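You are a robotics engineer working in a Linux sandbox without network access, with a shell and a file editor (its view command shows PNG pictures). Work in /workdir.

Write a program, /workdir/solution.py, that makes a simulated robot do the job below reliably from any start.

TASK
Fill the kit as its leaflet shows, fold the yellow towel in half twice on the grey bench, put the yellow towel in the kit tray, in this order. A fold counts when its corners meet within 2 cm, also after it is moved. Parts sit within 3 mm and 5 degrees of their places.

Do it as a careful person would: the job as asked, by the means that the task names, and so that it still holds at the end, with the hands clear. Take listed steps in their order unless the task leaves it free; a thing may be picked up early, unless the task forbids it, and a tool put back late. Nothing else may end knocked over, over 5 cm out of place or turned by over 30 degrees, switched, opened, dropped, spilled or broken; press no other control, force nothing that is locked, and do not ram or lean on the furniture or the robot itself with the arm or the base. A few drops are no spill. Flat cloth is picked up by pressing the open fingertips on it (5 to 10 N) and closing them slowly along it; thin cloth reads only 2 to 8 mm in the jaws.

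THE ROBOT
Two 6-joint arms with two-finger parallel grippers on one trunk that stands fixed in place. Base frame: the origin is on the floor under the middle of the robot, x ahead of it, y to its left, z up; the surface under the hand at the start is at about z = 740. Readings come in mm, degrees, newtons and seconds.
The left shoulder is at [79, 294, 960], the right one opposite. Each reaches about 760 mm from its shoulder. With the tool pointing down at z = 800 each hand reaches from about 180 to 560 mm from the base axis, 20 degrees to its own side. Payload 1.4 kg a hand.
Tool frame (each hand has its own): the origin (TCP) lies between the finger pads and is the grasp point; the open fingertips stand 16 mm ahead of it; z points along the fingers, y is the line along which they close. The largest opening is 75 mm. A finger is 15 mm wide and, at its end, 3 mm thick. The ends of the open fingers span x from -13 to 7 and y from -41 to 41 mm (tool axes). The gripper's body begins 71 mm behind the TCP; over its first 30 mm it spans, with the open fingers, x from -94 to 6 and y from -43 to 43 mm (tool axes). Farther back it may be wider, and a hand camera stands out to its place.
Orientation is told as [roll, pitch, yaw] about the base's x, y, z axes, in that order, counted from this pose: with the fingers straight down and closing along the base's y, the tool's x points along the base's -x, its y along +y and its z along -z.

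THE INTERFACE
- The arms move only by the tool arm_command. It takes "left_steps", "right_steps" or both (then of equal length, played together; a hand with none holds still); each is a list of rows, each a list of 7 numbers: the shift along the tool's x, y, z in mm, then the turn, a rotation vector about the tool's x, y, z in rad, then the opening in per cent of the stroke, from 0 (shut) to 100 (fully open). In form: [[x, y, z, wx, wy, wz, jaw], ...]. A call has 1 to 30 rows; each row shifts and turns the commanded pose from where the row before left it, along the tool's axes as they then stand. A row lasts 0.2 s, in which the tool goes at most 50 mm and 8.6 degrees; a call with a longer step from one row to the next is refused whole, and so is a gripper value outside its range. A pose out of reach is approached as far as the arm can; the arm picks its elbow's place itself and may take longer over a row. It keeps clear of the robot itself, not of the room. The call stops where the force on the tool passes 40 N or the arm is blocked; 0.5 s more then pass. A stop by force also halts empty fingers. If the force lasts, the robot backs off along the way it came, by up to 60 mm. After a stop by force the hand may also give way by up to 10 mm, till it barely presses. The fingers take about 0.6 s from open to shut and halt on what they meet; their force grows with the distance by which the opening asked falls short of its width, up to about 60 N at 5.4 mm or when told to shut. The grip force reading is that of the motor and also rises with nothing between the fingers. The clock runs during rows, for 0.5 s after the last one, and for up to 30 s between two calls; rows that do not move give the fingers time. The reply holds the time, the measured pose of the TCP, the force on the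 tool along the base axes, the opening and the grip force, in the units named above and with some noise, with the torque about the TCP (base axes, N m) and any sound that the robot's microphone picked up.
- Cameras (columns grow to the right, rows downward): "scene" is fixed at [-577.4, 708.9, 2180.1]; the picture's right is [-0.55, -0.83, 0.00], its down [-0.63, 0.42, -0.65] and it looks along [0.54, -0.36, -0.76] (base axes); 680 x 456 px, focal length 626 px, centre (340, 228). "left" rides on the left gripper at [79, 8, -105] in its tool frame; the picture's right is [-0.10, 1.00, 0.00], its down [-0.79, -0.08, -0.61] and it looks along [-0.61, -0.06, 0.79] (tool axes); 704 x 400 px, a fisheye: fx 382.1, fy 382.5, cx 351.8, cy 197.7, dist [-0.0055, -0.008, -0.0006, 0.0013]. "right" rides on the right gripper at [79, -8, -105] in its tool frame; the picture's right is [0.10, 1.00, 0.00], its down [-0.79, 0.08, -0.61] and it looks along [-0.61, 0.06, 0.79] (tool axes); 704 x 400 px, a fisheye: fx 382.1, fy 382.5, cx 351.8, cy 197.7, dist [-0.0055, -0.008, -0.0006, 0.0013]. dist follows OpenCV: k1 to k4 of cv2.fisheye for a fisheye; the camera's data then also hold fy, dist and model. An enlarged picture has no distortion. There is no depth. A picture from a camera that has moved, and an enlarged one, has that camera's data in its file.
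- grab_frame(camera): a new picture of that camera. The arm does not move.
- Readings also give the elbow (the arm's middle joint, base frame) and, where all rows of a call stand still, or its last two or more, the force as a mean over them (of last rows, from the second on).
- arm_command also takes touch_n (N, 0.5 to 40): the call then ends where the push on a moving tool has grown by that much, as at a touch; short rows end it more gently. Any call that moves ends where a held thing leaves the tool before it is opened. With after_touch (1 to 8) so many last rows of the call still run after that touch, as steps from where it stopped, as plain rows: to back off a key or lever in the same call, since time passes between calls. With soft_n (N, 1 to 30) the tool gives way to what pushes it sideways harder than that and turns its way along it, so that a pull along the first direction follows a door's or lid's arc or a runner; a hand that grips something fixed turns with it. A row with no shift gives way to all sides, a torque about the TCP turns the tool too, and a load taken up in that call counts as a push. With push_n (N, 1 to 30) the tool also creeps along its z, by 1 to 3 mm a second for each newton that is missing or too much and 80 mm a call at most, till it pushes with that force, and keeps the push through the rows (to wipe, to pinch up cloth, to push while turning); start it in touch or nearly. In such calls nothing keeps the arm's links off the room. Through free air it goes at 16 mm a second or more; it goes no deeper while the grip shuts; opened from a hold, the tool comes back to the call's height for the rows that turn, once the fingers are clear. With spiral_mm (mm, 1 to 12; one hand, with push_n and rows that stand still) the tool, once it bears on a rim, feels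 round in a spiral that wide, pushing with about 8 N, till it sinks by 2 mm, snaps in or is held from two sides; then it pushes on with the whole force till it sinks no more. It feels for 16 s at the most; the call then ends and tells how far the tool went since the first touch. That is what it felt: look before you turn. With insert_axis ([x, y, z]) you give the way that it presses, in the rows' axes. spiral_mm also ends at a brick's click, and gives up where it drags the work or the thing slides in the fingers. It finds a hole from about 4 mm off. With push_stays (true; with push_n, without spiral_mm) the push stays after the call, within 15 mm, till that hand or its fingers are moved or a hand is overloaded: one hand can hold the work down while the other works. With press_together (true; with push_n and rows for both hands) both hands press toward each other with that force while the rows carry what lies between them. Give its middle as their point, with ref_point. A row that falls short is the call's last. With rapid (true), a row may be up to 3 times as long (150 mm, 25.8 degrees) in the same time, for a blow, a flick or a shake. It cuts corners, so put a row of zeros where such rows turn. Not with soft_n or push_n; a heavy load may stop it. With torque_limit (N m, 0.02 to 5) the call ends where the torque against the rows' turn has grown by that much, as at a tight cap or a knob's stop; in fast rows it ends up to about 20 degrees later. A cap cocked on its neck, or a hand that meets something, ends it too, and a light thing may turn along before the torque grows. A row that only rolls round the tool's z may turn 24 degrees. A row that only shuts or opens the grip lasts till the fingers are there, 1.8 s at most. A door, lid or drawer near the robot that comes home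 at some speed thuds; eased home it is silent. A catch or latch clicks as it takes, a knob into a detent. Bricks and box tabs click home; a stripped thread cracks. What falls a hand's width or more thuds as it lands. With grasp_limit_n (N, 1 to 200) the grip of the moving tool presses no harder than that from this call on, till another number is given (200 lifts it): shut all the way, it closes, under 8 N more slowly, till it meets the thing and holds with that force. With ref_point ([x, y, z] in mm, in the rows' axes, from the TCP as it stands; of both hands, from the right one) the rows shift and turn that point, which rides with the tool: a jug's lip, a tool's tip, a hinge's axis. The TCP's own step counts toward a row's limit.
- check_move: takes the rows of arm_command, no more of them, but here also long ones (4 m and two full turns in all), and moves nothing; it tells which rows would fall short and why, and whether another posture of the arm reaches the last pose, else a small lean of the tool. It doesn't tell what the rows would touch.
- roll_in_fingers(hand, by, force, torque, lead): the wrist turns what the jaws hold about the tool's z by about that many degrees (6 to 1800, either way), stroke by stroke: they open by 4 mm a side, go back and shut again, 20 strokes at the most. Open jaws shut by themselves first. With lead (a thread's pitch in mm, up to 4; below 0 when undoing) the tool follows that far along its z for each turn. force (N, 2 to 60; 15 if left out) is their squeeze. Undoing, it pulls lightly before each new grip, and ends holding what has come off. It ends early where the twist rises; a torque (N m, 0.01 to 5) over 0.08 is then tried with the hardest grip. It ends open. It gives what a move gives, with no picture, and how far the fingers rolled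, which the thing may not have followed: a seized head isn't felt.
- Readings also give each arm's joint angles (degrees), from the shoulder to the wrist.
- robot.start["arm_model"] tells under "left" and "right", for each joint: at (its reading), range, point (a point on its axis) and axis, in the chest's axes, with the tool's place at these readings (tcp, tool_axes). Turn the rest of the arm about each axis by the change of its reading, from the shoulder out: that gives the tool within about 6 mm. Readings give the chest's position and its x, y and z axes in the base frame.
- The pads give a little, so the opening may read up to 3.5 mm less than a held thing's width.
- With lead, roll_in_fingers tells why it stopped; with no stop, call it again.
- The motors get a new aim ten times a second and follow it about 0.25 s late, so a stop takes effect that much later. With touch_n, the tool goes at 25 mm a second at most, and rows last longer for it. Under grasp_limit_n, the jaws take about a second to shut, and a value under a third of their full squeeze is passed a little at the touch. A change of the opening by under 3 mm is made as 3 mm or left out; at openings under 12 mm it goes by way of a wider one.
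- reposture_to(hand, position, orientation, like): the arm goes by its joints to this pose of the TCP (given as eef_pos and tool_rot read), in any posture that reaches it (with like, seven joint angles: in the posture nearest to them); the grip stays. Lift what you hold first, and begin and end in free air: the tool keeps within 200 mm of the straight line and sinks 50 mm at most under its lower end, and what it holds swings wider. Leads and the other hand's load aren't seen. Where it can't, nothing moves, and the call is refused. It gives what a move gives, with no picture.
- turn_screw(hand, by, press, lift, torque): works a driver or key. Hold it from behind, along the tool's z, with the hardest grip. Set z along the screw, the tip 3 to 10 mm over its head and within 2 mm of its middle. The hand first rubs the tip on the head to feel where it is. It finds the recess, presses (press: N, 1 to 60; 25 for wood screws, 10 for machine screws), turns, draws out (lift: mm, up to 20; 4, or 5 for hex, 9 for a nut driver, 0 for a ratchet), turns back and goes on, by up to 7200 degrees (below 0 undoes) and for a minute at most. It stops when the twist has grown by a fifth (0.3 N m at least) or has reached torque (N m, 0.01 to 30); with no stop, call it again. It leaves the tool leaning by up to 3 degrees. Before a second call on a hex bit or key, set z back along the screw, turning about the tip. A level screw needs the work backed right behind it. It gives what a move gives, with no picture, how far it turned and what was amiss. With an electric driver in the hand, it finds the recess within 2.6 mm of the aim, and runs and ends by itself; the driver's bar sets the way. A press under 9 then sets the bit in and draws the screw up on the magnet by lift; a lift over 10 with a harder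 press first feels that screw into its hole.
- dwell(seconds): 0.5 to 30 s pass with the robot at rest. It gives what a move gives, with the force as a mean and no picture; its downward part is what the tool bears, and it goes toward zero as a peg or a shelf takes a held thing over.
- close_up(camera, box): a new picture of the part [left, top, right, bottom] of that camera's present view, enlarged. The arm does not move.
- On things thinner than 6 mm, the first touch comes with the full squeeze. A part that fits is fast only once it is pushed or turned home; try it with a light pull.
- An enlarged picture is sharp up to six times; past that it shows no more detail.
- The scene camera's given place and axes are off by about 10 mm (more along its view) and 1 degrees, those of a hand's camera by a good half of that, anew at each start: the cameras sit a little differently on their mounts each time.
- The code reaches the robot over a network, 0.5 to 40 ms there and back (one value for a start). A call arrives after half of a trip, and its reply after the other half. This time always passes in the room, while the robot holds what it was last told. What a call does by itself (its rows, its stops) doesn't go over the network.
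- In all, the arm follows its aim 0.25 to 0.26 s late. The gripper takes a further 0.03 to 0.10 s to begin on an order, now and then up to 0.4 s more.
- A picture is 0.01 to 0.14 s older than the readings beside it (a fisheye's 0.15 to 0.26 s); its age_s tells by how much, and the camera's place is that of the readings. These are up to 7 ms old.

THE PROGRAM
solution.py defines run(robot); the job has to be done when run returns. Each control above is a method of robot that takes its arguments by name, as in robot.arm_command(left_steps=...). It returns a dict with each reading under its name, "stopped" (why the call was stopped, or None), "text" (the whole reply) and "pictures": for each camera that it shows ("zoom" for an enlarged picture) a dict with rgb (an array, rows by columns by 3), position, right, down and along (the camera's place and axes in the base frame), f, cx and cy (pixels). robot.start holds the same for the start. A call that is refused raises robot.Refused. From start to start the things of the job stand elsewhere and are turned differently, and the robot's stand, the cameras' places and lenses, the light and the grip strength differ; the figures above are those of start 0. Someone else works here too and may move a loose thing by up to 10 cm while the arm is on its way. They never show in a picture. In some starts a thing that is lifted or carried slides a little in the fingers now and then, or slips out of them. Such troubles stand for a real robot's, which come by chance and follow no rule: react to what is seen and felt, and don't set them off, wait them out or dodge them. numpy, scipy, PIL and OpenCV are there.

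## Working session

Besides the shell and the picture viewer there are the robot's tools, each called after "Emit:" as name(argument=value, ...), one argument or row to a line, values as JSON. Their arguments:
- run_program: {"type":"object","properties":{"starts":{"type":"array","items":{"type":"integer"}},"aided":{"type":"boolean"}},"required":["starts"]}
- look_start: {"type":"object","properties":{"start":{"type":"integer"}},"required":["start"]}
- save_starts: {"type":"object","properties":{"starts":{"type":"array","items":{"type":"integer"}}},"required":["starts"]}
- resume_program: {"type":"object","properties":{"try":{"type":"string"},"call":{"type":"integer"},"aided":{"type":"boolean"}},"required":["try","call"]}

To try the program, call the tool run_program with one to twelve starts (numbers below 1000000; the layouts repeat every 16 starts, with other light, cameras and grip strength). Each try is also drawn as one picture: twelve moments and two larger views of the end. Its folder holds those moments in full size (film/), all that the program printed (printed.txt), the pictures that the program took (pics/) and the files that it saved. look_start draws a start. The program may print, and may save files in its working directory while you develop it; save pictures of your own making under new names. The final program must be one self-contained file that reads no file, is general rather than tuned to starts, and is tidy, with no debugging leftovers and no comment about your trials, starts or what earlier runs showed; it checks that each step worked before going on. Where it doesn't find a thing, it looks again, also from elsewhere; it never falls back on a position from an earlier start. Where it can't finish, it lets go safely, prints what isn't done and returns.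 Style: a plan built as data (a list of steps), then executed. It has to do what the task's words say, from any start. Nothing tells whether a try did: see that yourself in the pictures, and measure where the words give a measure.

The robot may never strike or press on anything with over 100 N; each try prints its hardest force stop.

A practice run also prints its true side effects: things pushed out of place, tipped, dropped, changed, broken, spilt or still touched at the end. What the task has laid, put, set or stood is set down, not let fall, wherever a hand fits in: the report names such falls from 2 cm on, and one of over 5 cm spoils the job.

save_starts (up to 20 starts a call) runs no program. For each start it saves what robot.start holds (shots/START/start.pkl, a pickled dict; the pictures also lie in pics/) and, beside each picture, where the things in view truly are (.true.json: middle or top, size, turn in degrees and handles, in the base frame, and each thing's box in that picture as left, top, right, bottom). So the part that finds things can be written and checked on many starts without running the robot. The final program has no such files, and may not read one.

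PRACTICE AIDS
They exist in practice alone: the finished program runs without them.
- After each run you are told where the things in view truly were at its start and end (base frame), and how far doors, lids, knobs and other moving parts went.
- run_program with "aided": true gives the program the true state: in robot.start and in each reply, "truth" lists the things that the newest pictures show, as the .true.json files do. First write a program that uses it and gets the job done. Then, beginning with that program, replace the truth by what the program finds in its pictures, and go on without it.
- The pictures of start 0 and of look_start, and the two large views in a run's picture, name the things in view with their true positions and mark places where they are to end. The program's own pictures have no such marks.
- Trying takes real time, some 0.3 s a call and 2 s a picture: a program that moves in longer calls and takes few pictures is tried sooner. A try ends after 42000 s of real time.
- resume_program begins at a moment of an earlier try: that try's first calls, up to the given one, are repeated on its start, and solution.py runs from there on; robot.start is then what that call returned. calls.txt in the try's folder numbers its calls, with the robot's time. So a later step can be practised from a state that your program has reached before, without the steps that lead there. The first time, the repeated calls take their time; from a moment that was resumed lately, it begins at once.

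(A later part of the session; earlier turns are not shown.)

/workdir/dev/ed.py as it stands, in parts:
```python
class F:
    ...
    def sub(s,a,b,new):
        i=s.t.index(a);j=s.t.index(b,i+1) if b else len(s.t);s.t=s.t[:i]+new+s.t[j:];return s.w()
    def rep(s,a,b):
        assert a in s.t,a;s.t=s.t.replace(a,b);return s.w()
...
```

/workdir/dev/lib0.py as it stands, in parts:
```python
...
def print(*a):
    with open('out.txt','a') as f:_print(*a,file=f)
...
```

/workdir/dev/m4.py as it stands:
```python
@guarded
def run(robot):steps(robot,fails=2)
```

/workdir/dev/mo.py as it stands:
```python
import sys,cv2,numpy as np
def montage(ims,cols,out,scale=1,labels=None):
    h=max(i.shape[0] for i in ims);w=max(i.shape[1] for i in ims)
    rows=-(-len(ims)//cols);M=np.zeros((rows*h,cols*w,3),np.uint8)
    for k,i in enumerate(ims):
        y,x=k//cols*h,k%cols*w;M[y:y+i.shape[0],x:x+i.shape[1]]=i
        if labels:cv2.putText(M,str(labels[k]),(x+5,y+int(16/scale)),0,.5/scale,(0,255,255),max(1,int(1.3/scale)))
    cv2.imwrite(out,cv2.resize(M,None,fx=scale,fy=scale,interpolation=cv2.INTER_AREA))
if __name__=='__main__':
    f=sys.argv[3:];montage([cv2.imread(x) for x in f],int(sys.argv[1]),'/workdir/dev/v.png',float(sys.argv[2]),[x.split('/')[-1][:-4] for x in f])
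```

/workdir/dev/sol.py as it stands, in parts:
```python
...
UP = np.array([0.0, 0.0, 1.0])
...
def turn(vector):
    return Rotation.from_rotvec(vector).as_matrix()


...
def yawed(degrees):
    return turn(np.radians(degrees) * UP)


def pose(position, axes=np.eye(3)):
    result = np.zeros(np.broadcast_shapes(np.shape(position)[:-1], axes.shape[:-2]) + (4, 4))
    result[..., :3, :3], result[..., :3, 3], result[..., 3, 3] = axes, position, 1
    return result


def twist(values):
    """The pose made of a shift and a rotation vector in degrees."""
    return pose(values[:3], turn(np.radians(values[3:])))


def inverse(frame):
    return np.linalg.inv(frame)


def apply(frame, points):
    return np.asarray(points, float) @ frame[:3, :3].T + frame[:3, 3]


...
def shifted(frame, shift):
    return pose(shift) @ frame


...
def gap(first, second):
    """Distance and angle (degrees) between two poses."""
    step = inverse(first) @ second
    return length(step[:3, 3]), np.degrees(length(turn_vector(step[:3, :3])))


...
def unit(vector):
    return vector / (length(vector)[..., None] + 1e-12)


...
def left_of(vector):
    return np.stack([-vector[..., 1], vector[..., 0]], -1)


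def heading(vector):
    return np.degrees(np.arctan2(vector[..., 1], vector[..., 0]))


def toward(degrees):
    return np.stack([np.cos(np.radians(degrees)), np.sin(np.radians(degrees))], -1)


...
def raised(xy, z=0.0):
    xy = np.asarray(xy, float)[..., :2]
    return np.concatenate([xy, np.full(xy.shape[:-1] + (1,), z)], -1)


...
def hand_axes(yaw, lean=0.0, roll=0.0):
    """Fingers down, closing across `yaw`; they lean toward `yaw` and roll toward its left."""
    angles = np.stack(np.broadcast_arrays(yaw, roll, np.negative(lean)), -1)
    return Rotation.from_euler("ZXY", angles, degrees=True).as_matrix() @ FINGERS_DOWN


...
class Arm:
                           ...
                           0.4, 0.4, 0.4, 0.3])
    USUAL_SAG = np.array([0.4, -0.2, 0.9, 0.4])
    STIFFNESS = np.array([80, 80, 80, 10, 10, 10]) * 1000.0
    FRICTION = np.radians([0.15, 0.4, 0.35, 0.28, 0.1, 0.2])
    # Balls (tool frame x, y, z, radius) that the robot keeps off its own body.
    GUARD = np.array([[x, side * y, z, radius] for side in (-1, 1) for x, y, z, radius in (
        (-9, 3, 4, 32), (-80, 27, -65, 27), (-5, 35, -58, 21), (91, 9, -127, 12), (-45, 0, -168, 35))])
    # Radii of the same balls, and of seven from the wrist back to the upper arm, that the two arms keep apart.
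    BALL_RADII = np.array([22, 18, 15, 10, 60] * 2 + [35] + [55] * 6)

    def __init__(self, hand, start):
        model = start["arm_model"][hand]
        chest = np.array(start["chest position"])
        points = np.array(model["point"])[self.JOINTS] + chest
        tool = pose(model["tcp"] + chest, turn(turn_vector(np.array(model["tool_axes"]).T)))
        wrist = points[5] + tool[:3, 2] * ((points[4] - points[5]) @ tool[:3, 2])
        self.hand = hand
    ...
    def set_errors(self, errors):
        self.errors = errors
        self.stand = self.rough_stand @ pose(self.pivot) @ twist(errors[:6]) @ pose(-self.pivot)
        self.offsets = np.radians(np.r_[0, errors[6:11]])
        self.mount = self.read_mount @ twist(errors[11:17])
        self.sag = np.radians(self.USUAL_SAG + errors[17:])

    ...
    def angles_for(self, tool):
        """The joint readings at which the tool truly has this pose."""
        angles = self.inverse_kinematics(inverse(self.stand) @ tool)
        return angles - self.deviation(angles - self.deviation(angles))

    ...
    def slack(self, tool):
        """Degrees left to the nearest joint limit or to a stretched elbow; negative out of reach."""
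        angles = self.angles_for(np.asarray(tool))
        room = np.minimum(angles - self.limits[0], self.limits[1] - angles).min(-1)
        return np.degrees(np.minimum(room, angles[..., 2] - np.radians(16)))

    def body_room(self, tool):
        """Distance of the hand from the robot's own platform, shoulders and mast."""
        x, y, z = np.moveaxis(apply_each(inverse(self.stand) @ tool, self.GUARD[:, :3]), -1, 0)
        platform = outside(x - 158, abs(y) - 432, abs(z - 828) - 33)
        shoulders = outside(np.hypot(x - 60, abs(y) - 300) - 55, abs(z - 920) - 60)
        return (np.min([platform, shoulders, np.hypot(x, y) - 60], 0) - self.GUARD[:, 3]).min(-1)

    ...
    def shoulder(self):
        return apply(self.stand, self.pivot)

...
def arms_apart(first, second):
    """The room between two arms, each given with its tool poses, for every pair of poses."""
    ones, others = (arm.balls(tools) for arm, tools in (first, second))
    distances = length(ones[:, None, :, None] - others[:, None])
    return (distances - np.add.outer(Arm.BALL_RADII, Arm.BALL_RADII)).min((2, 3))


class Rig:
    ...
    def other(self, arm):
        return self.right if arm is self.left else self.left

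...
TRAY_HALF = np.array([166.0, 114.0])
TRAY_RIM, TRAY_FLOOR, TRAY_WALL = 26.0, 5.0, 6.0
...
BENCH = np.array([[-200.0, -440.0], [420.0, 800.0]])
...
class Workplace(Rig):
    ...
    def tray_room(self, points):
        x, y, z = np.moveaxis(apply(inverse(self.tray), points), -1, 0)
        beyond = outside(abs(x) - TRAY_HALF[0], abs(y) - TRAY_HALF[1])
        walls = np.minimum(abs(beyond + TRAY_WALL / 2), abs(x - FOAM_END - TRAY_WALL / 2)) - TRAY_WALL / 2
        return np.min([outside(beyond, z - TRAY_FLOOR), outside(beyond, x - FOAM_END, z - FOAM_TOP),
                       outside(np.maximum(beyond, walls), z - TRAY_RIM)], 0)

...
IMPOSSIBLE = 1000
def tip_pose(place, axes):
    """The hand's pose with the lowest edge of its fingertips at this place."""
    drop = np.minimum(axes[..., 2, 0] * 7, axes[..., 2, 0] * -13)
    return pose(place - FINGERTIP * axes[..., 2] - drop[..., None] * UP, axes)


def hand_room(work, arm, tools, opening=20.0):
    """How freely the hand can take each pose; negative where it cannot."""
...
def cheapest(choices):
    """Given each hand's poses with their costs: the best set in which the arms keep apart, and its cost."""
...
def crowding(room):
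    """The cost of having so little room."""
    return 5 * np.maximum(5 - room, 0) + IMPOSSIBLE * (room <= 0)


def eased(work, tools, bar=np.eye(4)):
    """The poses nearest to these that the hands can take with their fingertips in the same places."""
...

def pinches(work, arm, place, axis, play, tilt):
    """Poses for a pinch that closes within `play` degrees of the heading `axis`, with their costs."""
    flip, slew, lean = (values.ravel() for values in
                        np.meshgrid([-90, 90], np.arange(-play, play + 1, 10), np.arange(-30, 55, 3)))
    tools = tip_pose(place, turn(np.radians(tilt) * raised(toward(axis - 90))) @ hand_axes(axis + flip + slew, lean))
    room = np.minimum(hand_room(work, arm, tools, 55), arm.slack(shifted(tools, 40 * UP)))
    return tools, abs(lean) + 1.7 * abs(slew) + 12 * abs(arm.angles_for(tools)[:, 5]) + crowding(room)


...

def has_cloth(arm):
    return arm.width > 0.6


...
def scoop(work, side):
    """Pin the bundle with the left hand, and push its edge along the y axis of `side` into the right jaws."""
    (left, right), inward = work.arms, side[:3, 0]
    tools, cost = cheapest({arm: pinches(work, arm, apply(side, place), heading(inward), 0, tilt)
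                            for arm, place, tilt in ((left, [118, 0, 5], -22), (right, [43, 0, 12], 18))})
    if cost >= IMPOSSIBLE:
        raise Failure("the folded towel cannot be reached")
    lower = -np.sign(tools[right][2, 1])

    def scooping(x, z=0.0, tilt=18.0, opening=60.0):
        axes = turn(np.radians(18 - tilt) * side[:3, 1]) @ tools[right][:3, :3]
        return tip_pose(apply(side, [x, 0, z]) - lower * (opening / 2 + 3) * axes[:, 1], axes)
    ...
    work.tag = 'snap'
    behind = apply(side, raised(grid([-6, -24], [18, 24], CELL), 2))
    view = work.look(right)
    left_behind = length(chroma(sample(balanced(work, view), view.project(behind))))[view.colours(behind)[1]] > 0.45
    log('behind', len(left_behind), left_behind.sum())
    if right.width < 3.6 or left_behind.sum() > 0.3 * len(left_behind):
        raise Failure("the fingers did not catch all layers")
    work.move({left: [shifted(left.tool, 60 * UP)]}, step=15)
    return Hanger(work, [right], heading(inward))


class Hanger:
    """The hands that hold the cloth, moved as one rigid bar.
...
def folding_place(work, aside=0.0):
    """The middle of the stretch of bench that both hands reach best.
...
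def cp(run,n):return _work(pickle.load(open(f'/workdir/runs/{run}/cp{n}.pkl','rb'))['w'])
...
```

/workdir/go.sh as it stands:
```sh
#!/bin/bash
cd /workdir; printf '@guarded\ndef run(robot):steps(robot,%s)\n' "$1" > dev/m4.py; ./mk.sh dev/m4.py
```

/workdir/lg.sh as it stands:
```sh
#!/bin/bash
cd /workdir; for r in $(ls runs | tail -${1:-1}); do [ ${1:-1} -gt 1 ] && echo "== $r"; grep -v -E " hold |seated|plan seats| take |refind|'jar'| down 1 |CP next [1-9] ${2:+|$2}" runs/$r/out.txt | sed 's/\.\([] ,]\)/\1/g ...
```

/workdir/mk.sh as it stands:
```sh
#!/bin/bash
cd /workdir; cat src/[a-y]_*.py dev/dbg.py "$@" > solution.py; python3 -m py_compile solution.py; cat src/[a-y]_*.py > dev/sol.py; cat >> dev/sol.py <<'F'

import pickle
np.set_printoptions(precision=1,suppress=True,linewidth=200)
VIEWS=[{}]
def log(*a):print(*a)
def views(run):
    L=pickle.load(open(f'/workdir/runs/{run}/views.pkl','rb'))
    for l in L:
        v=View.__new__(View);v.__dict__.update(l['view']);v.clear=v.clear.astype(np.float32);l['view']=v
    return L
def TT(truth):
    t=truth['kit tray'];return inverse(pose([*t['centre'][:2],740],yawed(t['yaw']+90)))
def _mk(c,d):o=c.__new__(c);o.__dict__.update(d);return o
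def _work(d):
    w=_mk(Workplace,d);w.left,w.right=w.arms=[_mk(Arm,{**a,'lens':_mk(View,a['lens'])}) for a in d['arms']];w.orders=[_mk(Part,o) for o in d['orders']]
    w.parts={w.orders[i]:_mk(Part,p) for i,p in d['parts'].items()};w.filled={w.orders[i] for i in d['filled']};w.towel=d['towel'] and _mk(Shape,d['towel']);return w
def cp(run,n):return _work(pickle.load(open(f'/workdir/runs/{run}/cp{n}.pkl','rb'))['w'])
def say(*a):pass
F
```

```bash
cd /workdir && cat src/f_kit.py; cat dev/ed.py; cat dev/vs.py; ./lg.sh 1 | tail -60
```

```text
# ---------------------------------------------------------------- filling the kit

GRIP_HEIGHT, PAD_AHEAD, CARRY_HEIGHT = 36.0, 8.0, 54.0
JAW_SPARE = 18.0


def hand_points(arm, opening):
    """The hand's outline, with further points all along the fingers."""
    shares = np.array([0.1, 0.2, 0.35, 0.5, 0.75])[:, None, None]
    fingers = [hull[:4] + shares * (hull[4:] - hull[:4]) for hull in gripper_hulls(opening, 84)[:2]]
    return np.vstack([arm.outline(opening), *fingers[0], *fingers[1]])


def parts_room(work, points, but):
    """Distance of points from all parts but one."""
    room = np.full(points.shape[:-1], 500.0)
    for order, frame in known_frames(work, but).items():
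        x, y, z = np.moveaxis(apply(inverse(frame), points), -1, 0)
        across = [np.hypot(x, y)] if order.kind == "jar" else [abs(x), abs(y)]
        along = np.maximum(z - PART_HEIGHT, -z)
        room = np.minimum(room, outside(*np.subtract(across, HALF_WIDTH[order.kind]), along))
    return room


def hand_merit(work, order, tools, opening):
    """How freely the hand can come down to each pose and rise again; negative where it cannot."""
    arm = work.right
    above = shifted(tools, CARRY_HEIGHT * UP)
    merit = np.min([arm.slack(tools) - 1.5, arm.slack(above) - 1.5,
                    arm.body_room(tools) - 6, arm.body_room(above) - 6], 0)
    shape = hand_points(arm, opening)
    points, margin = apply_each(tools[merit > 0], shape), np.where(shape[:, 2] > -10, 0, 6)
    rooms = [points[..., 2] - margin - 1, work.leaflet_room(points) - 6, parts_room(work, points, order) - 3,
             work.tray_room(points) - margin + 1]
    merit[merit > 0] = np.minimum(merit[merit > 0], np.min(rooms, (0, 2), initial=8))
    return merit


def grip_pose(yaw, lean, roll=0.0):
    """The hand's pose in the frame of the part that it grips."""
    return pose((GRIP_HEIGHT - PAD_AHEAD) * UP, hand_axes(yaw, lean, roll)) @ pose([0, 0, -PAD_AHEAD])


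def grips(work, order, askew, spare):
    """Ways to take a part: the hand's poses, how the part then sits in it, and their merits."""
    part = work.parts[order]
    yaws = np.arange(0, 360, 10) if order.kind == "jar" else np.add.outer(np.arange(0, 360, 90), askew)
    leans = np.arange(-180, 180, 4) if part.fallen else np.arange(-24, 57, 4)
    yaw, lean, roll = (axis.ravel() for axis in np.meshgrid(yaws, leans, np.arange(-12, 13, 4)))
    tools = part.frame @ grip_pose(yaw, lean, roll)
    slew = wrapped(yaw, 90) * (order.kind == "stamp")
    holds = inverse(grip_pose(yaw - slew, lean))
    merit = hand_merit(work, order, tools, 2 * HALF_WIDTH[order.kind] + spare)
    fit = merit > 0
    return tools[fit], holds[fit], (merit - 0.1 * abs(lean) - 0.5 * abs(roll) - 0.3 * abs(slew))[fit]


def seats(work, order):
    """The poses in which a part may sit in its pocket."""
    yaws = np.arange(0, 360, 15) if order.kind == "jar" else np.zeros(1)
    return work.tray @ order.frame @ pose([0, 0, 0], turn(np.radians(yaws)[:, None] * UP))


def resting_places(work, order):
    """Free places on the bench, within easy reach, where a part can be stood and taken anew."""
    arm = work.right
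    points = raised(grid(*BENCH + [[50, 50], [0, -700]], 20), 15).reshape(-1, 3)
    room = np.min([parts_room(work, points, order), work.tray_room(points), work.leaflet_room(points)], 0)
    ease = np.minimum(room, 70) - 0.3 * abs(length(points[:, :2] - arm.shoulder[:2]) - 370)
    chosen = raised(points[room > 40][np.argsort(-ease[room > 40])[:12]])
    return np.array([pose(place, yawed(yaw)) for place in chosen for yaw in range(0, 360, 30)]).reshape(-1, 4, 4)


def lying_places(work, order):
    """Places where a part that cannot be stood up in one go can be laid on its side."""
    sides = np.array([twist([0, 0, HALF_WIDTH[order.kind], 0, 90, 0]) @ pose(-PART_HEIGHT / 2 * UP, yawed(yaw))
                      for yaw in range(0, 360, 90)])
    return (resting_places(work, order)[:, None] @ sides).reshape(-1, 4, 4)


def best_goal(work, order, hold, goals):
    """The one among these poses of a part that is easiest to reach with the part so held, or None."""
    tools = goals @ inverse(hold)
    merit = hand_merit(work, order, tools, 2 * HALF_WIDTH[order.kind] + 8)
    effort = abs(work.right.angles_for(tools)[:, 5]) + abs(heading(goals[:, :3, 0])) / 100
    top_outward = np.sum(goals[:, :3, 2] * unit(goals[:, :3, 3] - work.right.shoulder) * [1, 1, 0], 1)
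    ease = np.where(merit > 0, merit - effort + 10 * top_outward, -np.inf)
    return goals[np.argmax(ease)] if (merit > 0).any() else None


def plan_transfer(work, order, destination, spare):
    """The best grip, hold and goal that take a part to one of the poses that `destination` gives."""
    if work.parts[order].fallen and destination is seats:
        return None
    tools, holds, merits = grips(work, order, [0] if destination is seats else np.arange(-40, 41, 10), spare)
    goals = destination(work, order)
    lowest = apply_each(goals[:4, None] @ inverse(holds), work.right.outline(STROKE / 2))[..., 2].min(-1)
    usable = np.flatnonzero((lowest > 3).any(0))
    for k in usable[np.argsort(-merits[usable])][:150]:
        goal = best_goal(work, order, holds[k], goals)
        if goal is not None:
            return tools[k], holds[k], goal
    return None


def holding(arm, order):
    return arm.width > 2 * HALF_WIDTH[order.kind] - 6


def seen_hold(view, tool, kind, hold):
    """How the part sits in the hand by this picture; it may have slid or swung in the fingers."""
    frame = fit_part(view, tool, kind, tool @ hold, (9, 1, 14, 0, 21, 0))
    return hold if frame is None else inverse(tool) @ frame


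def drawn_back(tool, share=1.0):
    """The pose from which the hand goes in for this grip."""
    return shifted(tool @ pose([0, 0, -24 * share]), 18 * share * UP)


def aim(work, order, tool):
    """Look at the part from just above; returns the corrected grip, or None if the part is elsewhere."""
    arm, expected = work.right, work.parts[order]
    work.tag = 'hover'
    view = work.look(arm)
    noticed = not expected.fallen and order in notice_parts(work, view, expected.place + [[-130], [130]])
    distance, angle = gap(expected.frame, work.parts[order].frame)
    if distance > 8 or angle > 10:
        log('moved', distance, angle)
        return None
    frame = fit_part(view, arm.tool, order.kind, work.parts[order].frame, (14, 12, 14, 0, 0, 0))
    log('take', order.kind, round(heading(order.tint)), expected.place, noticed, view.dbg)
    if frame is None and not noticed:
        find_parts(work, [order])
        return None
    return shifted(tool, (work.parts[order].frame if frame is None else frame)[:3, 3] - expected.frame[:3, 3])


def take(work, order, tool, spare):
    """Grip the part and lift it; returns whether it is in the hand."""
    arm = work.right
    arm.jaw = 2 * HALF_WIDTH[order.kind] + spare
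    work.swing(arm, drawn_back(tool), GRIP_HEIGHT + CARRY_HEIGHT)
    tool = aim(work, order, tool)
    if tool is None:
        return False
    work.move({arm: [drawn_back(tool, 0.65), shifted(tool, 1.5 * UP)]}, step=10, rest=1)
    work.settle({arm: tool}, 3, 2)
    work.set_jaws({arm: 0}, grasp_limit_n=40)
    work.move({arm: [shifted(tool, CARRY_HEIGHT * UP)]}, step=18)
    if holding(arm, order):
        del work.parts[order]
    return holding(arm, order)


def tray_near(work, view):
    """The tray's pose as this picture shows it, if it is still where it was."""
    return track_tray(view, work.tray, (12, 8, 5, 3, 2, 2), work.taken, (10, 10, 3, 1, 1, 3))


def line_up(work, order, hold, seat):
    """Bring the held part just over its pocket; returns how it is held and where the seat is."""
    arm, tray = work.right, work.tray
    for clearance in (22, 18):
        view = work.look(arm)
        VIEWS[-1].update(hold=hold, kind=order.kind)
        hold = seen_hold(view, arm.tool, order.kind, hold)
        d = view.dbg
        view.hide(body_points(order.kind, arm.tool @ hold, 2), 2)
        tray = tray_near(work, view)
        log('  hold', *d, 'tray', view.dbg)
        if tray is None or not holding(arm, order):
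            return hold, None
        work.tray = levelled(tray)
        work.move({arm: [shifted(tray @ seat @ inverse(hold), clearance * UP)]}, step=12, rest=1)
    return hold, tray @ seat


def sink(work, hold, seat):
    """Lower the part into its pocket; if it lands on the foam, try again a little to each side."""
    arm, goal = work.right, seat @ inverse(hold)
    depth = FOAM_TOP - TRAY_FLOOR

    def offset():
        return (inverse(seat) @ arm.tool @ hold)[:3, 3]

    o = []
    for aside in [np.zeros(2), *2.2 * toward(heading(goal[:3, 0]) + np.array([0, 180, 90, 270]))]:
        above = shifted(goal, raised(aside, depth + 4))
        work.move({arm: [above]}, step=4, rest=1)
        work.settle({arm: above}, 1.8, 2)
        work.move({arm: [shifted(arm.aim, raised(0.4 * (above - arm.tool)[:2, 3], -depth - 1))]}, step=4, rest=1)
        o.append(offset())
        if offset()[2] < depth - 4:
            work.move({arm: [shifted(arm.aim, -5 * UP)]}, step=3, rest=1)
        if offset()[2] < 3:
            log('  down', len(o), *o, offset(), SETTLE[-2:])
            return True
    log('  stuck', *o)
    return False


def is_seated(work, view, order):
    """Whether the picture shows the part down in its pocket, the right way round."""
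    tray = tray_near(work, view)
    seat = (work.tray if tray is None else tray) @ order.frame
    for part in parts_in(work, view, seat[:2, 3] + [[-40], [40]], seat[2, 3]):
        distance, angle = gap(seat, part.turned_like(order).frame)
        log('  seated', view.dbg, round(distance, 1), round(angle, 1), part.dbg)
        if order_for(work, part) is order and distance < 2.5 and (order.kind == "jar" or angle < 4):
            return True
    return False


def insert(work, order, hold, seat):
    """Put the held part into its pocket, and take it up again as long as it does not sit well."""
    arm, width = work.right, 2 * HALF_WIDTH[order.kind]
    seat = inverse(work.tray) @ seat
    for _ in range(3):
        above = shifted(work.tray @ seat @ inverse(hold), (CARRY_HEIGHT - TRAY_FLOOR) * UP)
        if not (work.swing(arm, above, GRIP_HEIGHT + CARRY_HEIGHT) and holding(arm, order)):
            break
        work.tag = 'held'
        hold, place = line_up(work, order, hold, seat)
        if place is None:
            refind_tray(work, arm)
        elif sink(work, hold, place):
            goal = arm.tool
            work.move({arm: [goal]})
            work.set_jaws({arm: width + 8})
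            work.move({arm: [shifted(goal, 25 * UP)]}, step=9)
            arm.jaw = width + JAW_SPARE
            work.move({arm: [shifted(goal, 55 * UP)]}, rest=2)
            work.filled.add(order)
            work.tag = 'done'
            if is_seated(work, work.look(arm), order):
                return
            work.filled.remove(order)
            work.move({arm: [shifted(goal, 4 * UP)]}, step=12, rest=1)
            work.set_jaws({arm: 0})
    set_down(work, order, hold, best_goal(work, order, hold, resting_places(work, order)))


def set_down(work, order, hold, place):
    """Stand the held part on the bench, and see where it is."""
    arm = work.right
    if holding(arm, order):
        if place is None:
            raise Failure(f"there is no room to set the {order.kind} down")
        work.swing(arm, shifted(place @ inverse(hold), 22 * UP), GRIP_HEIGHT + CARRY_HEIGHT)
        goal = place @ inverse(seen_hold(work.look(arm), arm.tool, order.kind, hold))
        work.move({arm: [shifted(goal, 8 * UP), shifted(goal, -UP)]}, step=5, rest=1)
        work.set_jaws({arm: 2 * HALF_WIDTH[order.kind] + JAW_SPARE})
        work.move({arm: [shifted(goal, 45 * UP)]}, step=15, rest=2)
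        work.tag = 'rest'
        if order in notice_parts(work, work.look(arm), place[:2, 3] + [[-80], [80]]):
            return
    find_parts(work, [order])


def fill_pockets(work, kind):
    """Put all parts of this kind into their pockets, the nearest first."""
    for _ in range(25):
        pending = [order for order in work.parts if order.kind == kind]
        if not pending:
            return
        pending.sort(key=lambda order: length(work.parts[order].place - work.right.shoulder[:2]))
        for destination, spare, order in itertools.product((seats, resting_places, lying_places),
                                                           (JAW_SPARE, JAW_SPARE / 2), pending):
            transfer = plan_transfer(work, order, destination, spare)
            if transfer:
                break
        else:
            raise Failure(f"no {kind} that is left can be reached")
        tool, hold, goal = transfer
        log('plan', destination.__name__, np.degrees(np.arccos(-tool[2, 2])))
        if take(work, order, tool, spare):
            (insert if destination is seats else set_down)(work, order, hold, goal)
    raise Failure(f"not every {kind} went into its pocket")


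def check_kit(work):
    """See that every part sits in its pocket; those that do not count as loose again."""
    doubtful = list(work.orders)
    for within in (400, 330, 290):
        tops = apply(work.tray, raised([order.place for order in doubtful], TRAY_FLOOR + PART_HEIGHT))
        marks = np.vstack([foam_marks(work)[::4], (tops[:, None] + raised(25 * section("jar", 4)[0])).reshape(-1, 3)])
        work.face(work.right, marks, border=30, within=within, steepness=0.8)
        work.tag = 'kit'
        view = work.look(work.right)
        doubtful = [order for order in doubtful if not is_seated(work, view, order)]
        log('kit', len(doubtful))
        if not doubtful:
            return
    work.filled -= set(doubtful)
    raise Failure(f"{len(doubtful)} of the kit's parts are not in their pockets")
class F:
    def __init__(s,n):
        import glob;s.p=glob.glob(f'/workdir/src/{n}_*.py')[0] if len(n)==1 else '/workdir/'+n;s.t=open(s.p).read()
    def sub(s,a,b,new):
        i=s.t.index(a);j=s.t.index(b,i+1) if b else len(s.t);s.t=s.t[:i]+new+s.t[j:];return s.w()
    def rep(s,a,b):
        assert a in s.t,a;s.t=s.t.replace(a,b);return s.w()
    def w(s):open(s.p,'w').write(s.t);return s
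from sol import *
from mo import montage
import sys,os,re
R=sorted(os.listdir('../runs'));a=sys.argv[1];ims=[];lab=[]
for r in (R[-int(a):] if a.isdigit() else [x for x in R if re.search(a,x)]):
  G=[]
  for v in views(r):
    if v['tag']!='towel':continue
    G.append(v)
    if 'shape' not in v:continue
    P=v['shape'];c=(P.max(0)+P.min(0))/2;h=max(np.ptp(P,axis=0).max()/2+25,110);k=2*h/400
    cells=raised(c+h-k*np.stack(np.mgrid[:400,:400],-1));im=np.zeros((400,400,3),np.uint8)
    for g in G[::-1]:
      col,seen=g['view'].colours(cells);im[seen]=col[seen][:,::-1]
    px=lambda p:tuple(((c+h-p[:2])/k)[::-1].round().astype(int).tolist())
    for p in P[::2]:cv2.circle(im,px(p),0,(255,0,0),-1)
    if 'yellow towel' in v['truth']:
      T=v['T0']
      for i,p in enumerate(apply(T,v['truth']['yellow towel']['own_corners'])):cv2.circle(im,px(p),4,(255,0,255),1);cv2.putText(im,str(i),px(p),0,.5,(0,0,0),1)
    ims.append(im);lab.append(f"{r[:3]} {v['n']} x{len(G)} {c.round()}");G=[]
s=eval('slice(%s)'%sys.argv[4]) if len(sys.argv)>4 else slice(None)
montage(ims[s],min(len(ims[s]),int(sys.argv[2])),'v.png',float(sys.argv[3]),lab[s])
372: hung 2.3, 310 2.9, 316 [[173,240,28],[193,-57,38],[191,-76,318],[186,229,318]]
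376: laid 22.5, 106 21.8, 107 [[136,248,7],[137,-58,18],[-185,-77,8],[-172,229,20]]
377: CP next 10 mark t 857.1 1234
382: shape 1.0 [-22 86] 2 [332 312] 15 [326 316 315 317] ['87/4', '92/-2', '86/6', '102/3'] [[136,248,7],[137,-58,18],[-185,-77,8],[-172,229,20]]
383: CP next 11 spread_towel t 872.8 1247
383: fold ['right', [-150.2, 79.6], 3, 15, 'left', [102.8, 93.5], 3, 27]
387: REACH ['left hand o: row 7 row 7: the arm would meet the other arm; short by 10.0 mm and 0.0 degrees']
388: REACH ['left hand o: row 1 row 1: the arm would meet the other arm; short by 9.0 mm and 0.0 degrees']
389: REACH ['left hand o: row 1 row 1: the arm would meet the other arm; short by 12.0 mm and 2.0 degrees', 'right hand n: row 1 row 1: the arm would meet the other arm; short by 9.0 mm and 
390: pinned 0.0, 51 0.0, 51 [[2, -1, 50], [-3, 6, 47]]
390: shut 0.0, 51 0.0, 51 [[136,248,7],[137,-58,18],[-185,-77,8],[-172,229,20]]
390: FAIL fold the towel once the fingers did not catch the cloth
391: REACH ['right hand n: row 1 row 1: the arm would meet the other arm; short by 16.0 mm and 1.0 degrees']
392: CP next 10 fold_once t 895.4 1260
393: REACH ['right hand n: row 1 row 1: the arm would meet the other arm; short by 16.0 mm and 0.0 degrees']
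393: RESYNC 681.76, 70.07
394: REACH ['right hand n: row 1 row 1: the arm would meet the other arm; short by 24.0 mm and 0.0 degrees']
394: RESYNC 681.68, 70.07
395: REACH ['right hand n: row 1 row 1: the arm would meet the other arm; short by 35.0 mm and 0.0 degrees']
395: RESYNC 681.68, 70.07
396: REACH ['left hand o: row 1 row 1: the arm would meet the other arm; short by 9.0 mm and 1.0 degrees']
396: RESYNC 326.50, 85.37
398: shape 0.81 [-22 87] 1 [330 310] 123 [[136,248,7],[137,-58,18],[-185,-77,8],[-172,229,20]]
398: pair 1.28 [127.2 -40.4 124.2 221.6] True
404: STOP stopped in row 10 left hand: the held thing left the tool; the commanded pose is now the measured one
405: pinned 4.2, 3 2.7, 1 [[-17, 2, -3], [-17, -5, -1]]
405: shut 4.2, 3 2.7, 1 [[109,217,26],[110,-38,27],[-177,-65,8],[-146,240,20]]
407: taut 278.96 251.50
408: hung 2.7, 312 2.5, 312 [[179,194,329],[178,-46,327],[130,-68,28],[162,206,45]]
412: laid 21.8, 108 21.6, 111 [[-175,214,30],[-118,-65,11],[90,-117,1],[124,197,1]]
413: CP next 10 mark t 949.9 1366
417: shape 0.84 [-27 58] -6 [276 314] 23 [267 315 287 300] ['90/2', '87/5', '100/2', '88/2'] [[-175,214,30],[-118,-65,11],[90,-117,1],[124,197,1]]
417: pair 1.27 [-150.9 199 -155.9 -51.6] True
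423: STOP stopped in row 11 right hand: the held thing left the tool; the commanded pose is now the measured one
424: pinned 2.1, 2 4.2, 1 [[3, -0, 2], [4, -0, 1]]
424: shut 2.1, 2 4.2, 1 [[-146,208,48],[-132,-64,2],[73,-117,1],[106,197,1]]
426: taut 274.61 257.25
427: hung 1.9, 308 4.0, 312 [[156,210,333],[212,-54,308],[154,-68,85],[170,194,68]]
431: laid 21.8, 108 21.8, 106 [[-192,217,36],[-120,-64,3],[79,-102,1],[78,208,1]]
432: CP next 10 mark t 1002.0 1471
437: shape 0.81 [-40 68] -5 [273 311] 26 [262 318 289 298] ['85/5', '88/4', '98/5', '67/10'] [[-192,217,36],[-120,-64,3],[79,-102,1],[78,208,1]]
437: pair 1.30 [63.9 -76.1 74.9 186.5] True
444: pinned 8.8, -1 2.3, 1 [[-16, 2, -2], [-19, 1, -1]]
444: shut 8.8, -1 2.3, 1 [[-184,215,45],[-111,-65,3],[48,-94,4],[61,204,1]]
446: taut 285.96 272.40
447: hung 9.0, 311 2.3, 313 [[176,244,25],[181,-63,13],[195,-77,312],[194,223,314]]
451: laid 21.8, 109 22.3, 104 [[132,249,10],[152,-62,2],[-169,-83,13],[-181,224,22]]
452: CP next 10 mark t 1071.7 1579
458: shape 1.0 [-18 82] 4 [331 313] 11 [319 302 320 314] ['96/2', '101/0', '91/1', '100/2'] [[132,249,10],[152,-62,2],[-169,-83,13],[-181,224,22]]
459: CP next 11 spread_towel t 1096.0 1596
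459: fold ['right', [-145, 71.3], 5, 15, 'left', [106.6, 92.2], 5, 27]
462: REACH ['left hand o: row 7 row 7: the arm would meet the other arm; short by 5.0 mm and 0.0 degrees']
463: REACH ['left hand o: row 1 row 1: the arm would meet the other arm; short by 7.0 mm and 0.0 degrees']
464: REACH ['left hand o: row 1 row 1: the arm would meet the other arm; short by 13.0 mm and 2.0 degrees', 'right hand n: row 1 row 1: the arm would meet the other arm; short by 8.0 mm and 
465: pinned 0.0, 44 0.0, 51 [[0, 0, 49], [-6, 4, 41]]
465: shut 0.0, 44 0.0, 51 [[132,249,10],[152,-62,2],[-169,-83,13],[-181,224,22]]
465: FAIL fold the towel once the fingers did not catch the cloth
466: REACH ['right hand n: row 1 row 1: the arm would meet the other arm; short by 16.0 mm and 1.0 degrees']
467: CP next 10 fold_once t 1116.4 1608
467: real time 1608
```

```bash
cd /workdir && grep -h "near end" runs/06*/out.txt | head -3; cd dev && python3 - <<'E'
from ed import F
a=F('a')
a.rep("BALL_RADII = np.array([22, 18, 15, 10, 60] * 2 + [35] + [55] * 6)","BALL_RADII = np.array([22, 18, 15, 30, 65] * 2 + [45] + [70] * 6)")
h=F('h')
h.sub("def pinches(","def has_cloth",'''def pinches(work, arm, place, axis, yaws, play=0, tilt=0.0):
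    """Poses for a pinch along the heading `axis`, the hand within `play` degrees of these yaws, with their costs."""
    yaw, slew, lean = (values.ravel() for values in
                       np.meshgrid(yaws, np.arange(-play, play + 1, 10), np.arange(-30, 55, 3)))
    tools = tip_pose(place, turn(np.radians(tilt) * raised(toward(axis - 90))) @ hand_axes(yaw + slew, lean))
    room = np.minimum(hand_room(work, arm, tools, 55), arm.slack(shifted(tools, 40 * UP)))
    return tools, abs(lean) + 1.7 * abs(slew) + 12 * abs(arm.angles_for(tools)[:, 5]) + crowding(room)


def plan_pinch(work, places, axis, play=0, tilt=0.0):
    """The best hands and poses for pinches at one or two places on the bench, or None.

    Two hands turn their cameras away from each other.
    """
    places = raised(places)
    places[:, 2] = TRAY_FLOOR * (work.tray_room(places + UP) < 0)
    yaws = heading(places[::-1] - places) if len(places) == 2 else [(axis - 90, axis + 90)]
    plans = [cheapest({arm: pinches(work, arm, place, axis, yaw, play, tilt)
                       for arm, place, yaw in zip(arms, places, yaws)})
             for arms in itertools.permutations(work.arms, len(places))
             if len(arms) == 1 or unit(places[0] - places[1]) @ unit(arms[0].shoulder - arms[1].shoulder) > 0.5]
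    tools, cost = min(plans, key=lambda plan: plan[1], default=(None, 0))
    return tools if cost < IMPOSSIBLE else None


''')
h.rep("pinches(work, arm, apply(side, place), heading(inward), 0, tilt)","pinches(work, arm, apply(side, place), axis, (axis - 90, axis + 90), 0, tilt)")
h.rep("(left, right), inward = work.arms, side[:3, 0]","(left, right), axis = work.arms, heading(side[:3, 0])")
h.rep("Hanger(work, [right], heading(inward))","Hanger(work, [right], axis)")
E
cd .. && ./go.sh fails=2 && cd dev && cat > fe.py <<'E'
from sol import *
import copy
w0=cp('071_start7',459)
def lay(sh):
    w=copy.deepcopy(w0);d=raised(np.array(sh)-w.right.shoulder[:2])
    for a in w.arms:a.rough_stand=shifted(a.rough_stand,d);a.set_errors(a.errors)
    y=np.clip(folding_place(w)[1]-400,BENCH[0,1]+TRAY_HALF[1]+25,0);w.tray=pose([0,y,0]);return w
def desc(w,t):
    if not t:return None
    return [(a.hand[0],round(heading(-p[:3,0])),round(np.degrees(np.arcsin(-p[2,0]))),round(float(hand_room(w,a,p[None])[0])),round(float(a.slack(p))),round(float(a.body_room(p)))) for a,p in t.items()],round(arms_apart(*[(a,p[None]) for a,p in t.items()])[0,0])
if __name__=='__main__':
  print(w0.right.shoulder,w0.left.shoulder,w0.leaflet)
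  for sh in ([-435,-295],[-335,-295],[-435,-95],[-335,-95]):
    w=lay(sh);m=folding_place(w);print('==',sh,m)
    t=plan_pinch(w,[m+[0,-125],m+[0,125]],0);print('mid',desc(w,t))
    for S in (30,40,50):
        c=m+[5,0];u=toward(S);v=left_of(u)
        bar=pose(raised(m),yawed(180));end=pose(raised(c-(83-20)*v),yawed(S+90))
        for x,z,tl in ((185,175,0),(70,75,10),(0,10,35)):
            f=end@twist([x,0,z,0,-tl,0]);T={a:f@inverse(bar)@p for a,p in t.items()};E=eased(w,T,f)
            print('  ',S,x,desc(w,E),[round(gap(T[a],E[a])[1]) for a in T])
        e=c-156*u+17*u
        print('  bite',S,desc(w,plan_pinch(w,[e-55*v,e+55*v],S,tilt=1.5)))
E
python3 fe.py
```

```text
248: near end [320. 170.5] ['right', 91, 0, 'left', -90, -40]
283: near end [168.7 169.8] ['right', 91, 15, 'left', 90, -23]
248: near end [320. 170.5] ['right', 91, 0, 'left', -90, -40]
[-428.4 -296.6  217.3] [-431.9  302.4  220.3] (array([[  1. ,  -0.1,   0. , 248.3],
       [  0.1,   1. ,   0. , 149.2],
       [  0. ,   0. ,   1. ,   0. ],
       [  0. ,   0. ,   0. ,   1. ]]), np.float64(214.0))
== [-435, -295] [ 0. 50.]
mid ([('r', 90, 0, 10, 20, 275), ('l', -90, 0, 10, 37, 282)], 30)
   30 185 ([('r', 30, 0, 9, 11, 156), ('l', -144, 4, 3, 5, 244)], 78) [24, 72]
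   30 70 ([('r', 30, 0, 10, 27, 171), ('l', -134, 1, 5, 7, 335)], 34) [0, 29]
   30 0 ([('r', 30, 0, 10, 29, 209), ('l', -142, 7, 2, 4, 361)], 69) [0, 65]
  bite 30 ([('r', 120, 0, 10, 39, 151), ('l', -61, 42, 10, 40, 93)], 9)
   40 185 ([('r', 40, 0, 5, 7, 151), ('l', -124, 0, 6, 8, 296)], 44) [24, 16]
   40 70 ([('r', 40, 0, 10, 23, 191), ('l', -132, 0, 6, 8, 322)], 40) [0, 25]
   40 0 ([('r', 40, 0, 10, 14, 239), ('l', -132, -1, 9, 11, 358)], 53) [8, 57]
  bite 40 ([('r', 130, 0, 10, 26, 164), ('l', -51, 42, 10, 44, 77)], 9)
   50 185 ([('r', 50, 8, 10, 20, 147), ('l', -130, -8, 6, 8, 253)], 31) [8, 8]
   50 70 ([('r', 50, 0, 10, 18, 216), ('l', -130, 0, 7, 9, 315)], 38) [0, 16]
   50 0 ([('r', 50, 0, 10, 12, 252), ('l', -130, 0, 10, 12, 352)], 54) [24, 56]
  bite 50 ([('r', 140, 0, 10, 13, 182), ('l', -41, 42, 10, 51, 68)], 9)
== [-335, -295] [28.3 50. ]
mid ([('r', 90, 0, 10, 43, 204), ('l', -90, 0, 10, 49, 210)], 30)
   30 185 ([('r', 29, 8, 10, 32, 91), ('l', -134, -9, 5, 7, 245)], 25) [18, 20]
   30 70 ([('r', 30, 0, 10, 38, 116), ('l', -134, -2, 10, 12, 277)], 29) [0, 18]
   30 0 ([('r', 30, 0, 10, 46, 137), ('l', -142, -2, 4, 6, 298)], 55) [0, 41]
  bite 30 ([('r', 120, 0, 10, 47, 79), ('l', -61, 42, 10, 27, 21)], 9)
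   40 185 ([('r', 40, 0, 10, 14, 86), ('l', -132, -1, 4, 6, 235)], 27) [8, 11]
   40 70 ([('r', 40, 0, 10, 35, 132), ('l', -132, -1, 10, 12, 266)], 30) [0, 11]
   40 0 ([('r', 40, 0, 10, 31, 178), ('l', -140, 0, 4, 6, 298)], 54) [0, 40]
  bite 40 ([('r', 131, 36, 7, 11, 134), ('l', -50, 0, 10, 46, 54)], 2)
   50 185 ([('r', 50, 0, 10, 14, 84), ('l', -130, 0, 6, 8, 203)], 30) [0, 0]
   50 70 ([('r', 50, 0, 10, 32, 149), ('l', -130, 0, 5, 7, 262)], 30) [0, 0]
   50 0 ([('r', 50, 0, 10, 15, 212), ('l', -130, 0, 10, 15, 296)], 54) [0, 40]
  bite 50 ([('r', 141, 27, 1, 3, 146), ('l', -41, 27, 1, 57, 9)], 5)
== [-435, -95] [  0.  204.5]
mid ([('r', 90, 0, 10, 33, 276), ('l', -90, 0, 10, 31, 282)], 30)
   30 185 ([('r', 30, 0, 5, 7, 155), ('l', -144, 4, 10, 12, 244)], 66) [8, 72]
   30 70 ([('r', 30, 0, 10, 31, 171), ('l', -143, 3, 7, 9, 299)], 57) [0, 64]
   30 0 ([('r', 30, 0, 10, 28, 209), ('l', -143, 0, 6, 8, 348)], 60) [0, 72]
  bite 30 ([('r', 120, 0, 10, 34, 151), ('l', -61, 42, 10, 48, 93)], 9)
   40 185 ([('r', 40, 0, 6, 8, 148), ('l', -132, 1, 4, 6, 282)], 29) [0, 11]
   40 70 ([('r', 40, 0, 10, 27, 191), ('l', -132, 0, 10, 12, 322)], 40) [0, 25]
   40 0 ([('r', 40, 0, 6, 8, 251), ('l', -140, 0, 5, 7, 351)], 63) [0, 64]
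  bite 40 ([('r', 130, 0, 10, 20, 165), ('l', -51, 42, 10, 53, 77)], 9)
   50 185 ([('r', 50, 0, 10, 13, 148), ('l', -130, 0, 8, 10, 264)], 30) [0, 0]
   50 70 ([('r', 50, 0, 10, 23, 216), ('l', -130, 0, 10, 14, 307)], 47) [0, 24]
   50 0 ([('r', 50, 0, 9, 11, 267), ('l', -130, 0, 8, 10, 352)], 54) [16, 56]
  bite 50 ([('r', 140, 0, 5, 7, 183), ('l', -41, 42, 10, 61, 68)], 9)
== [-335, -95] [ 28.3 204.5]
mid ([('r', 90, 0, 10, 47, 204), ('l', -90, 0, 10, 46, 210)], 30)
   30 185 ([('r', 30, 0, 10, 18, 91), ('l', -134, 0, 6, 8, 252)], 25) [8, 16]
   30 70 ([('r', 30, 0, 10, 41, 116), ('l', -142, 0, 5, 7, 267)], 33) [0, 18]
   30 0 ([('r', 30, 0, 10, 44, 138), ('l', -142, -1, 8, 10, 292)], 54) [0, 49]
  bite 30 ([('r', 120, 0, 10, 41, 80), ('l', -61, 42, 10, 36, 21)], 9)
   40 185 ([('r', 40, 0, 10, 16, 85), ('l', -132, 0, 9, 11, 227)], 29) [0, 8]
   40 70 ([('r', 40, 0, 10, 38, 133), ('l', -140, 0, 7, 9, 262)], 32) [0, 8]
   40 0 ([('r', 40, 0, 10, 30, 179), ('l', -140, 0, 8, 10, 291)], 56) [0, 48]
  bite 40 ([('r', 131, 30, 6, 8, 127), ('l', -51, 30, 5, 56, 13)], 16)
   50 185 ([('r', 50, 0, 10, 19, 84), ('l', -130, 0, 10, 15, 203)], 30) [0, 0]
   50 70 ([('r', 50, 0, 10, 35, 149), ('l', -130, 0, 10, 18, 253)], 32) [0, 8]
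   50 0 ([('r', 50, 0, 10, 16, 212), ('l', -130, 0, 10, 19, 288)], 56) [0, 48]
  bite 50 None
```

```bash
cd /workdir/dev && cat > fe2.py <<'E'
from fe import *
for sh in ([-435,-295],[-335,-295],[-335,-95]):
    w=lay(sh);m=folding_place(w,.4);print('==',sh,m)
    for yw in (6,-8,0):
        t,c=cheapest({a:pinches(w,a,raised(m+s*125*toward(90+yw)),yw,90+yw) for a,s in ((w.right,-1),(w.left,1))});print('mid',yw,desc(w,t),round(c))
    for S in (20,30):
        c=m+[0,0];u=toward(S);v=left_of(u)
        bar=pose(raised(m),yawed(180));end=pose(raised(c-(83-20)*v),yawed(S+90))
        for x,z,tl in ((185,175,0),(70,75,10),(0,10,35)):
            f=end@twist([x,0,z,0,-tl,0]);T={a:f@inverse(bar)@p for a,p in t.items()};E=eased(w,T,f)
            print('  ',S,x,desc(w,E),[round(gap(T[a],E[a])[1]) for a in T])
        e=c-156*u+17*u
        print('  bite',S,desc(w,plan_pinch(w,[e-55*v,e+55*v],S,tilt=1.5)))
E
python3 fe2.py
```

```text
== [-435, -295] [ 0.  77.9]
mid 6 ([('r', 96, 6, 10, 12, 283), ('l', 96, 0, 10, 13, 263)], 46) 41
mid -8 ([('r', 82, 0, 10, 16, 259), ('l', 82, 0, 10, 28, 300)], 26) 28
mid 0 ([('r', 90, 3, 10, 14, 275), ('l', 90, 0, 10, 19, 282)], 36) 35
   20 185 ([('r', 18, 11, 8, 10, 159), ('l', 22, 8, 10, 18, 313)], 53) [18, 33]
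   20 70 ([('r', 19, 3, 10, 32, 144), ('l', 22, 8, 10, 20, 313)], 47) [0, 49]
   20 0 ([('r', 18, 2, 10, 55, 158), ('l', 28, 7, 5, 7, 330)], 64) [0, 73]
  bite 20 ([('r', 110, 0, 10, 47, 137), ('l', -71, 42, 10, 34, 111)], 9)
   30 185 ([('r', 29, 3, 7, 9, 151), ('l', 30, 0, 10, 18, 316)], 64) [24, 24]
   30 70 ([('r', 29, 3, 10, 30, 159), ('l', 30, 0, 8, 10, 321)], 58) [0, 40]
   30 0 ([('r', 28, 2, 10, 37, 196), ('l', 30, 7, 10, 15, 329)], 80) [0, 72]
  bite 30 ([('r', 120, 0, 10, 43, 146), ('l', -61, 42, 10, 35, 88)], 9)
== [-335, -295] [28.3 65.8]
mid 6 ([('r', 96, 0, 10, 39, 210), ('l', 96, 0, 7, 9, 191)], 26) 35
mid -8 ([('r', 82, 0, 10, 42, 187), ('l', 82, 0, 10, 25, 229)], 26) 28
mid 0 ([('r', 90, 0, 10, 41, 203), ('l', 90, 0, 10, 16, 210)], 26) 32
   20 185 ([('r', 20, 0, 10, 17, 96), ('l', 20, 0, 10, 14, 288)], 50) [16, 16]
   20 70 ([('r', 20, 0, 10, 40, 103), ('l', 20, 0, 10, 23, 276)], 50) [0, 32]
   20 0 ([('r', 20, 0, 10, 55, 94), ('l', 19, 8, 10, 17, 273)], 54) [0, 57]
  bite 20 ([('r', 110, 0, 10, 56, 65), ('l', -71, 42, 10, 21, 40)], 9)
   30 185 ([('r', 30, 0, 7, 9, 86), ('l', 30, 0, 5, 7, 291)], 27) [8, 0]
   30 70 ([('r', 30, 0, 10, 37, 113), ('l', 30, 0, 7, 9, 285)], 31) [0, 16]
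   30 0 ([('r', 30, 0, 10, 48, 132), ('l', 29, 8, 10, 12, 281)], 44) [0, 49]
  bite 30 ([('r', 120, 0, 10, 49, 74), ('l', -61, 42, 9, 23, 17)], 9)
== [-335, -95] [ 28.3 265.8]
mid 6 ([('r', 96, 0, 10, 39, 210), ('l', 96, 0, 7, 9, 191)], 26) 35
mid -8 ([('r', 82, 0, 10, 42, 187), ('l', 82, 0, 10, 25, 229)], 26) 28
mid 0 ([('r', 90, 0, 10, 41, 203), ('l', 90, 0, 10, 16, 210)], 26) 32
   20 185 ([('r', 20, 0, 10, 17, 96), ('l', 20, 0, 10, 14, 288)], 50) [16, 16]
   20 70 ([('r', 20, 0, 10, 40, 103), ('l', 20, 0, 10, 23, 276)], 50) [0, 32]
   20 0 ([('r', 20, 0, 10, 55, 94), ('l', 19, 8, 10, 17, 273)], 54) [0, 57]
  bite 20 ([('r', 110, 0, 10, 56, 65), ('l', -71, 42, 10, 21, 40)], 9)
   30 185 ([('r', 30, 0, 7, 9, 86), ('l', 30, 0, 5, 7, 291)], 27) [8, 0]
   30 70 ([('r', 30, 0, 10, 37, 113), ('l', 30, 0, 7, 9, 285)], 31) [0, 16]
   30 0 ([('r', 30, 0, 10, 48, 132), ('l', 29, 8, 10, 12, 281)], 44) [0, 49]
  bite 30 ([('r', 120, 0, 10, 49, 74), ('l', -61, 42, 9, 23, 17)], 9)
```

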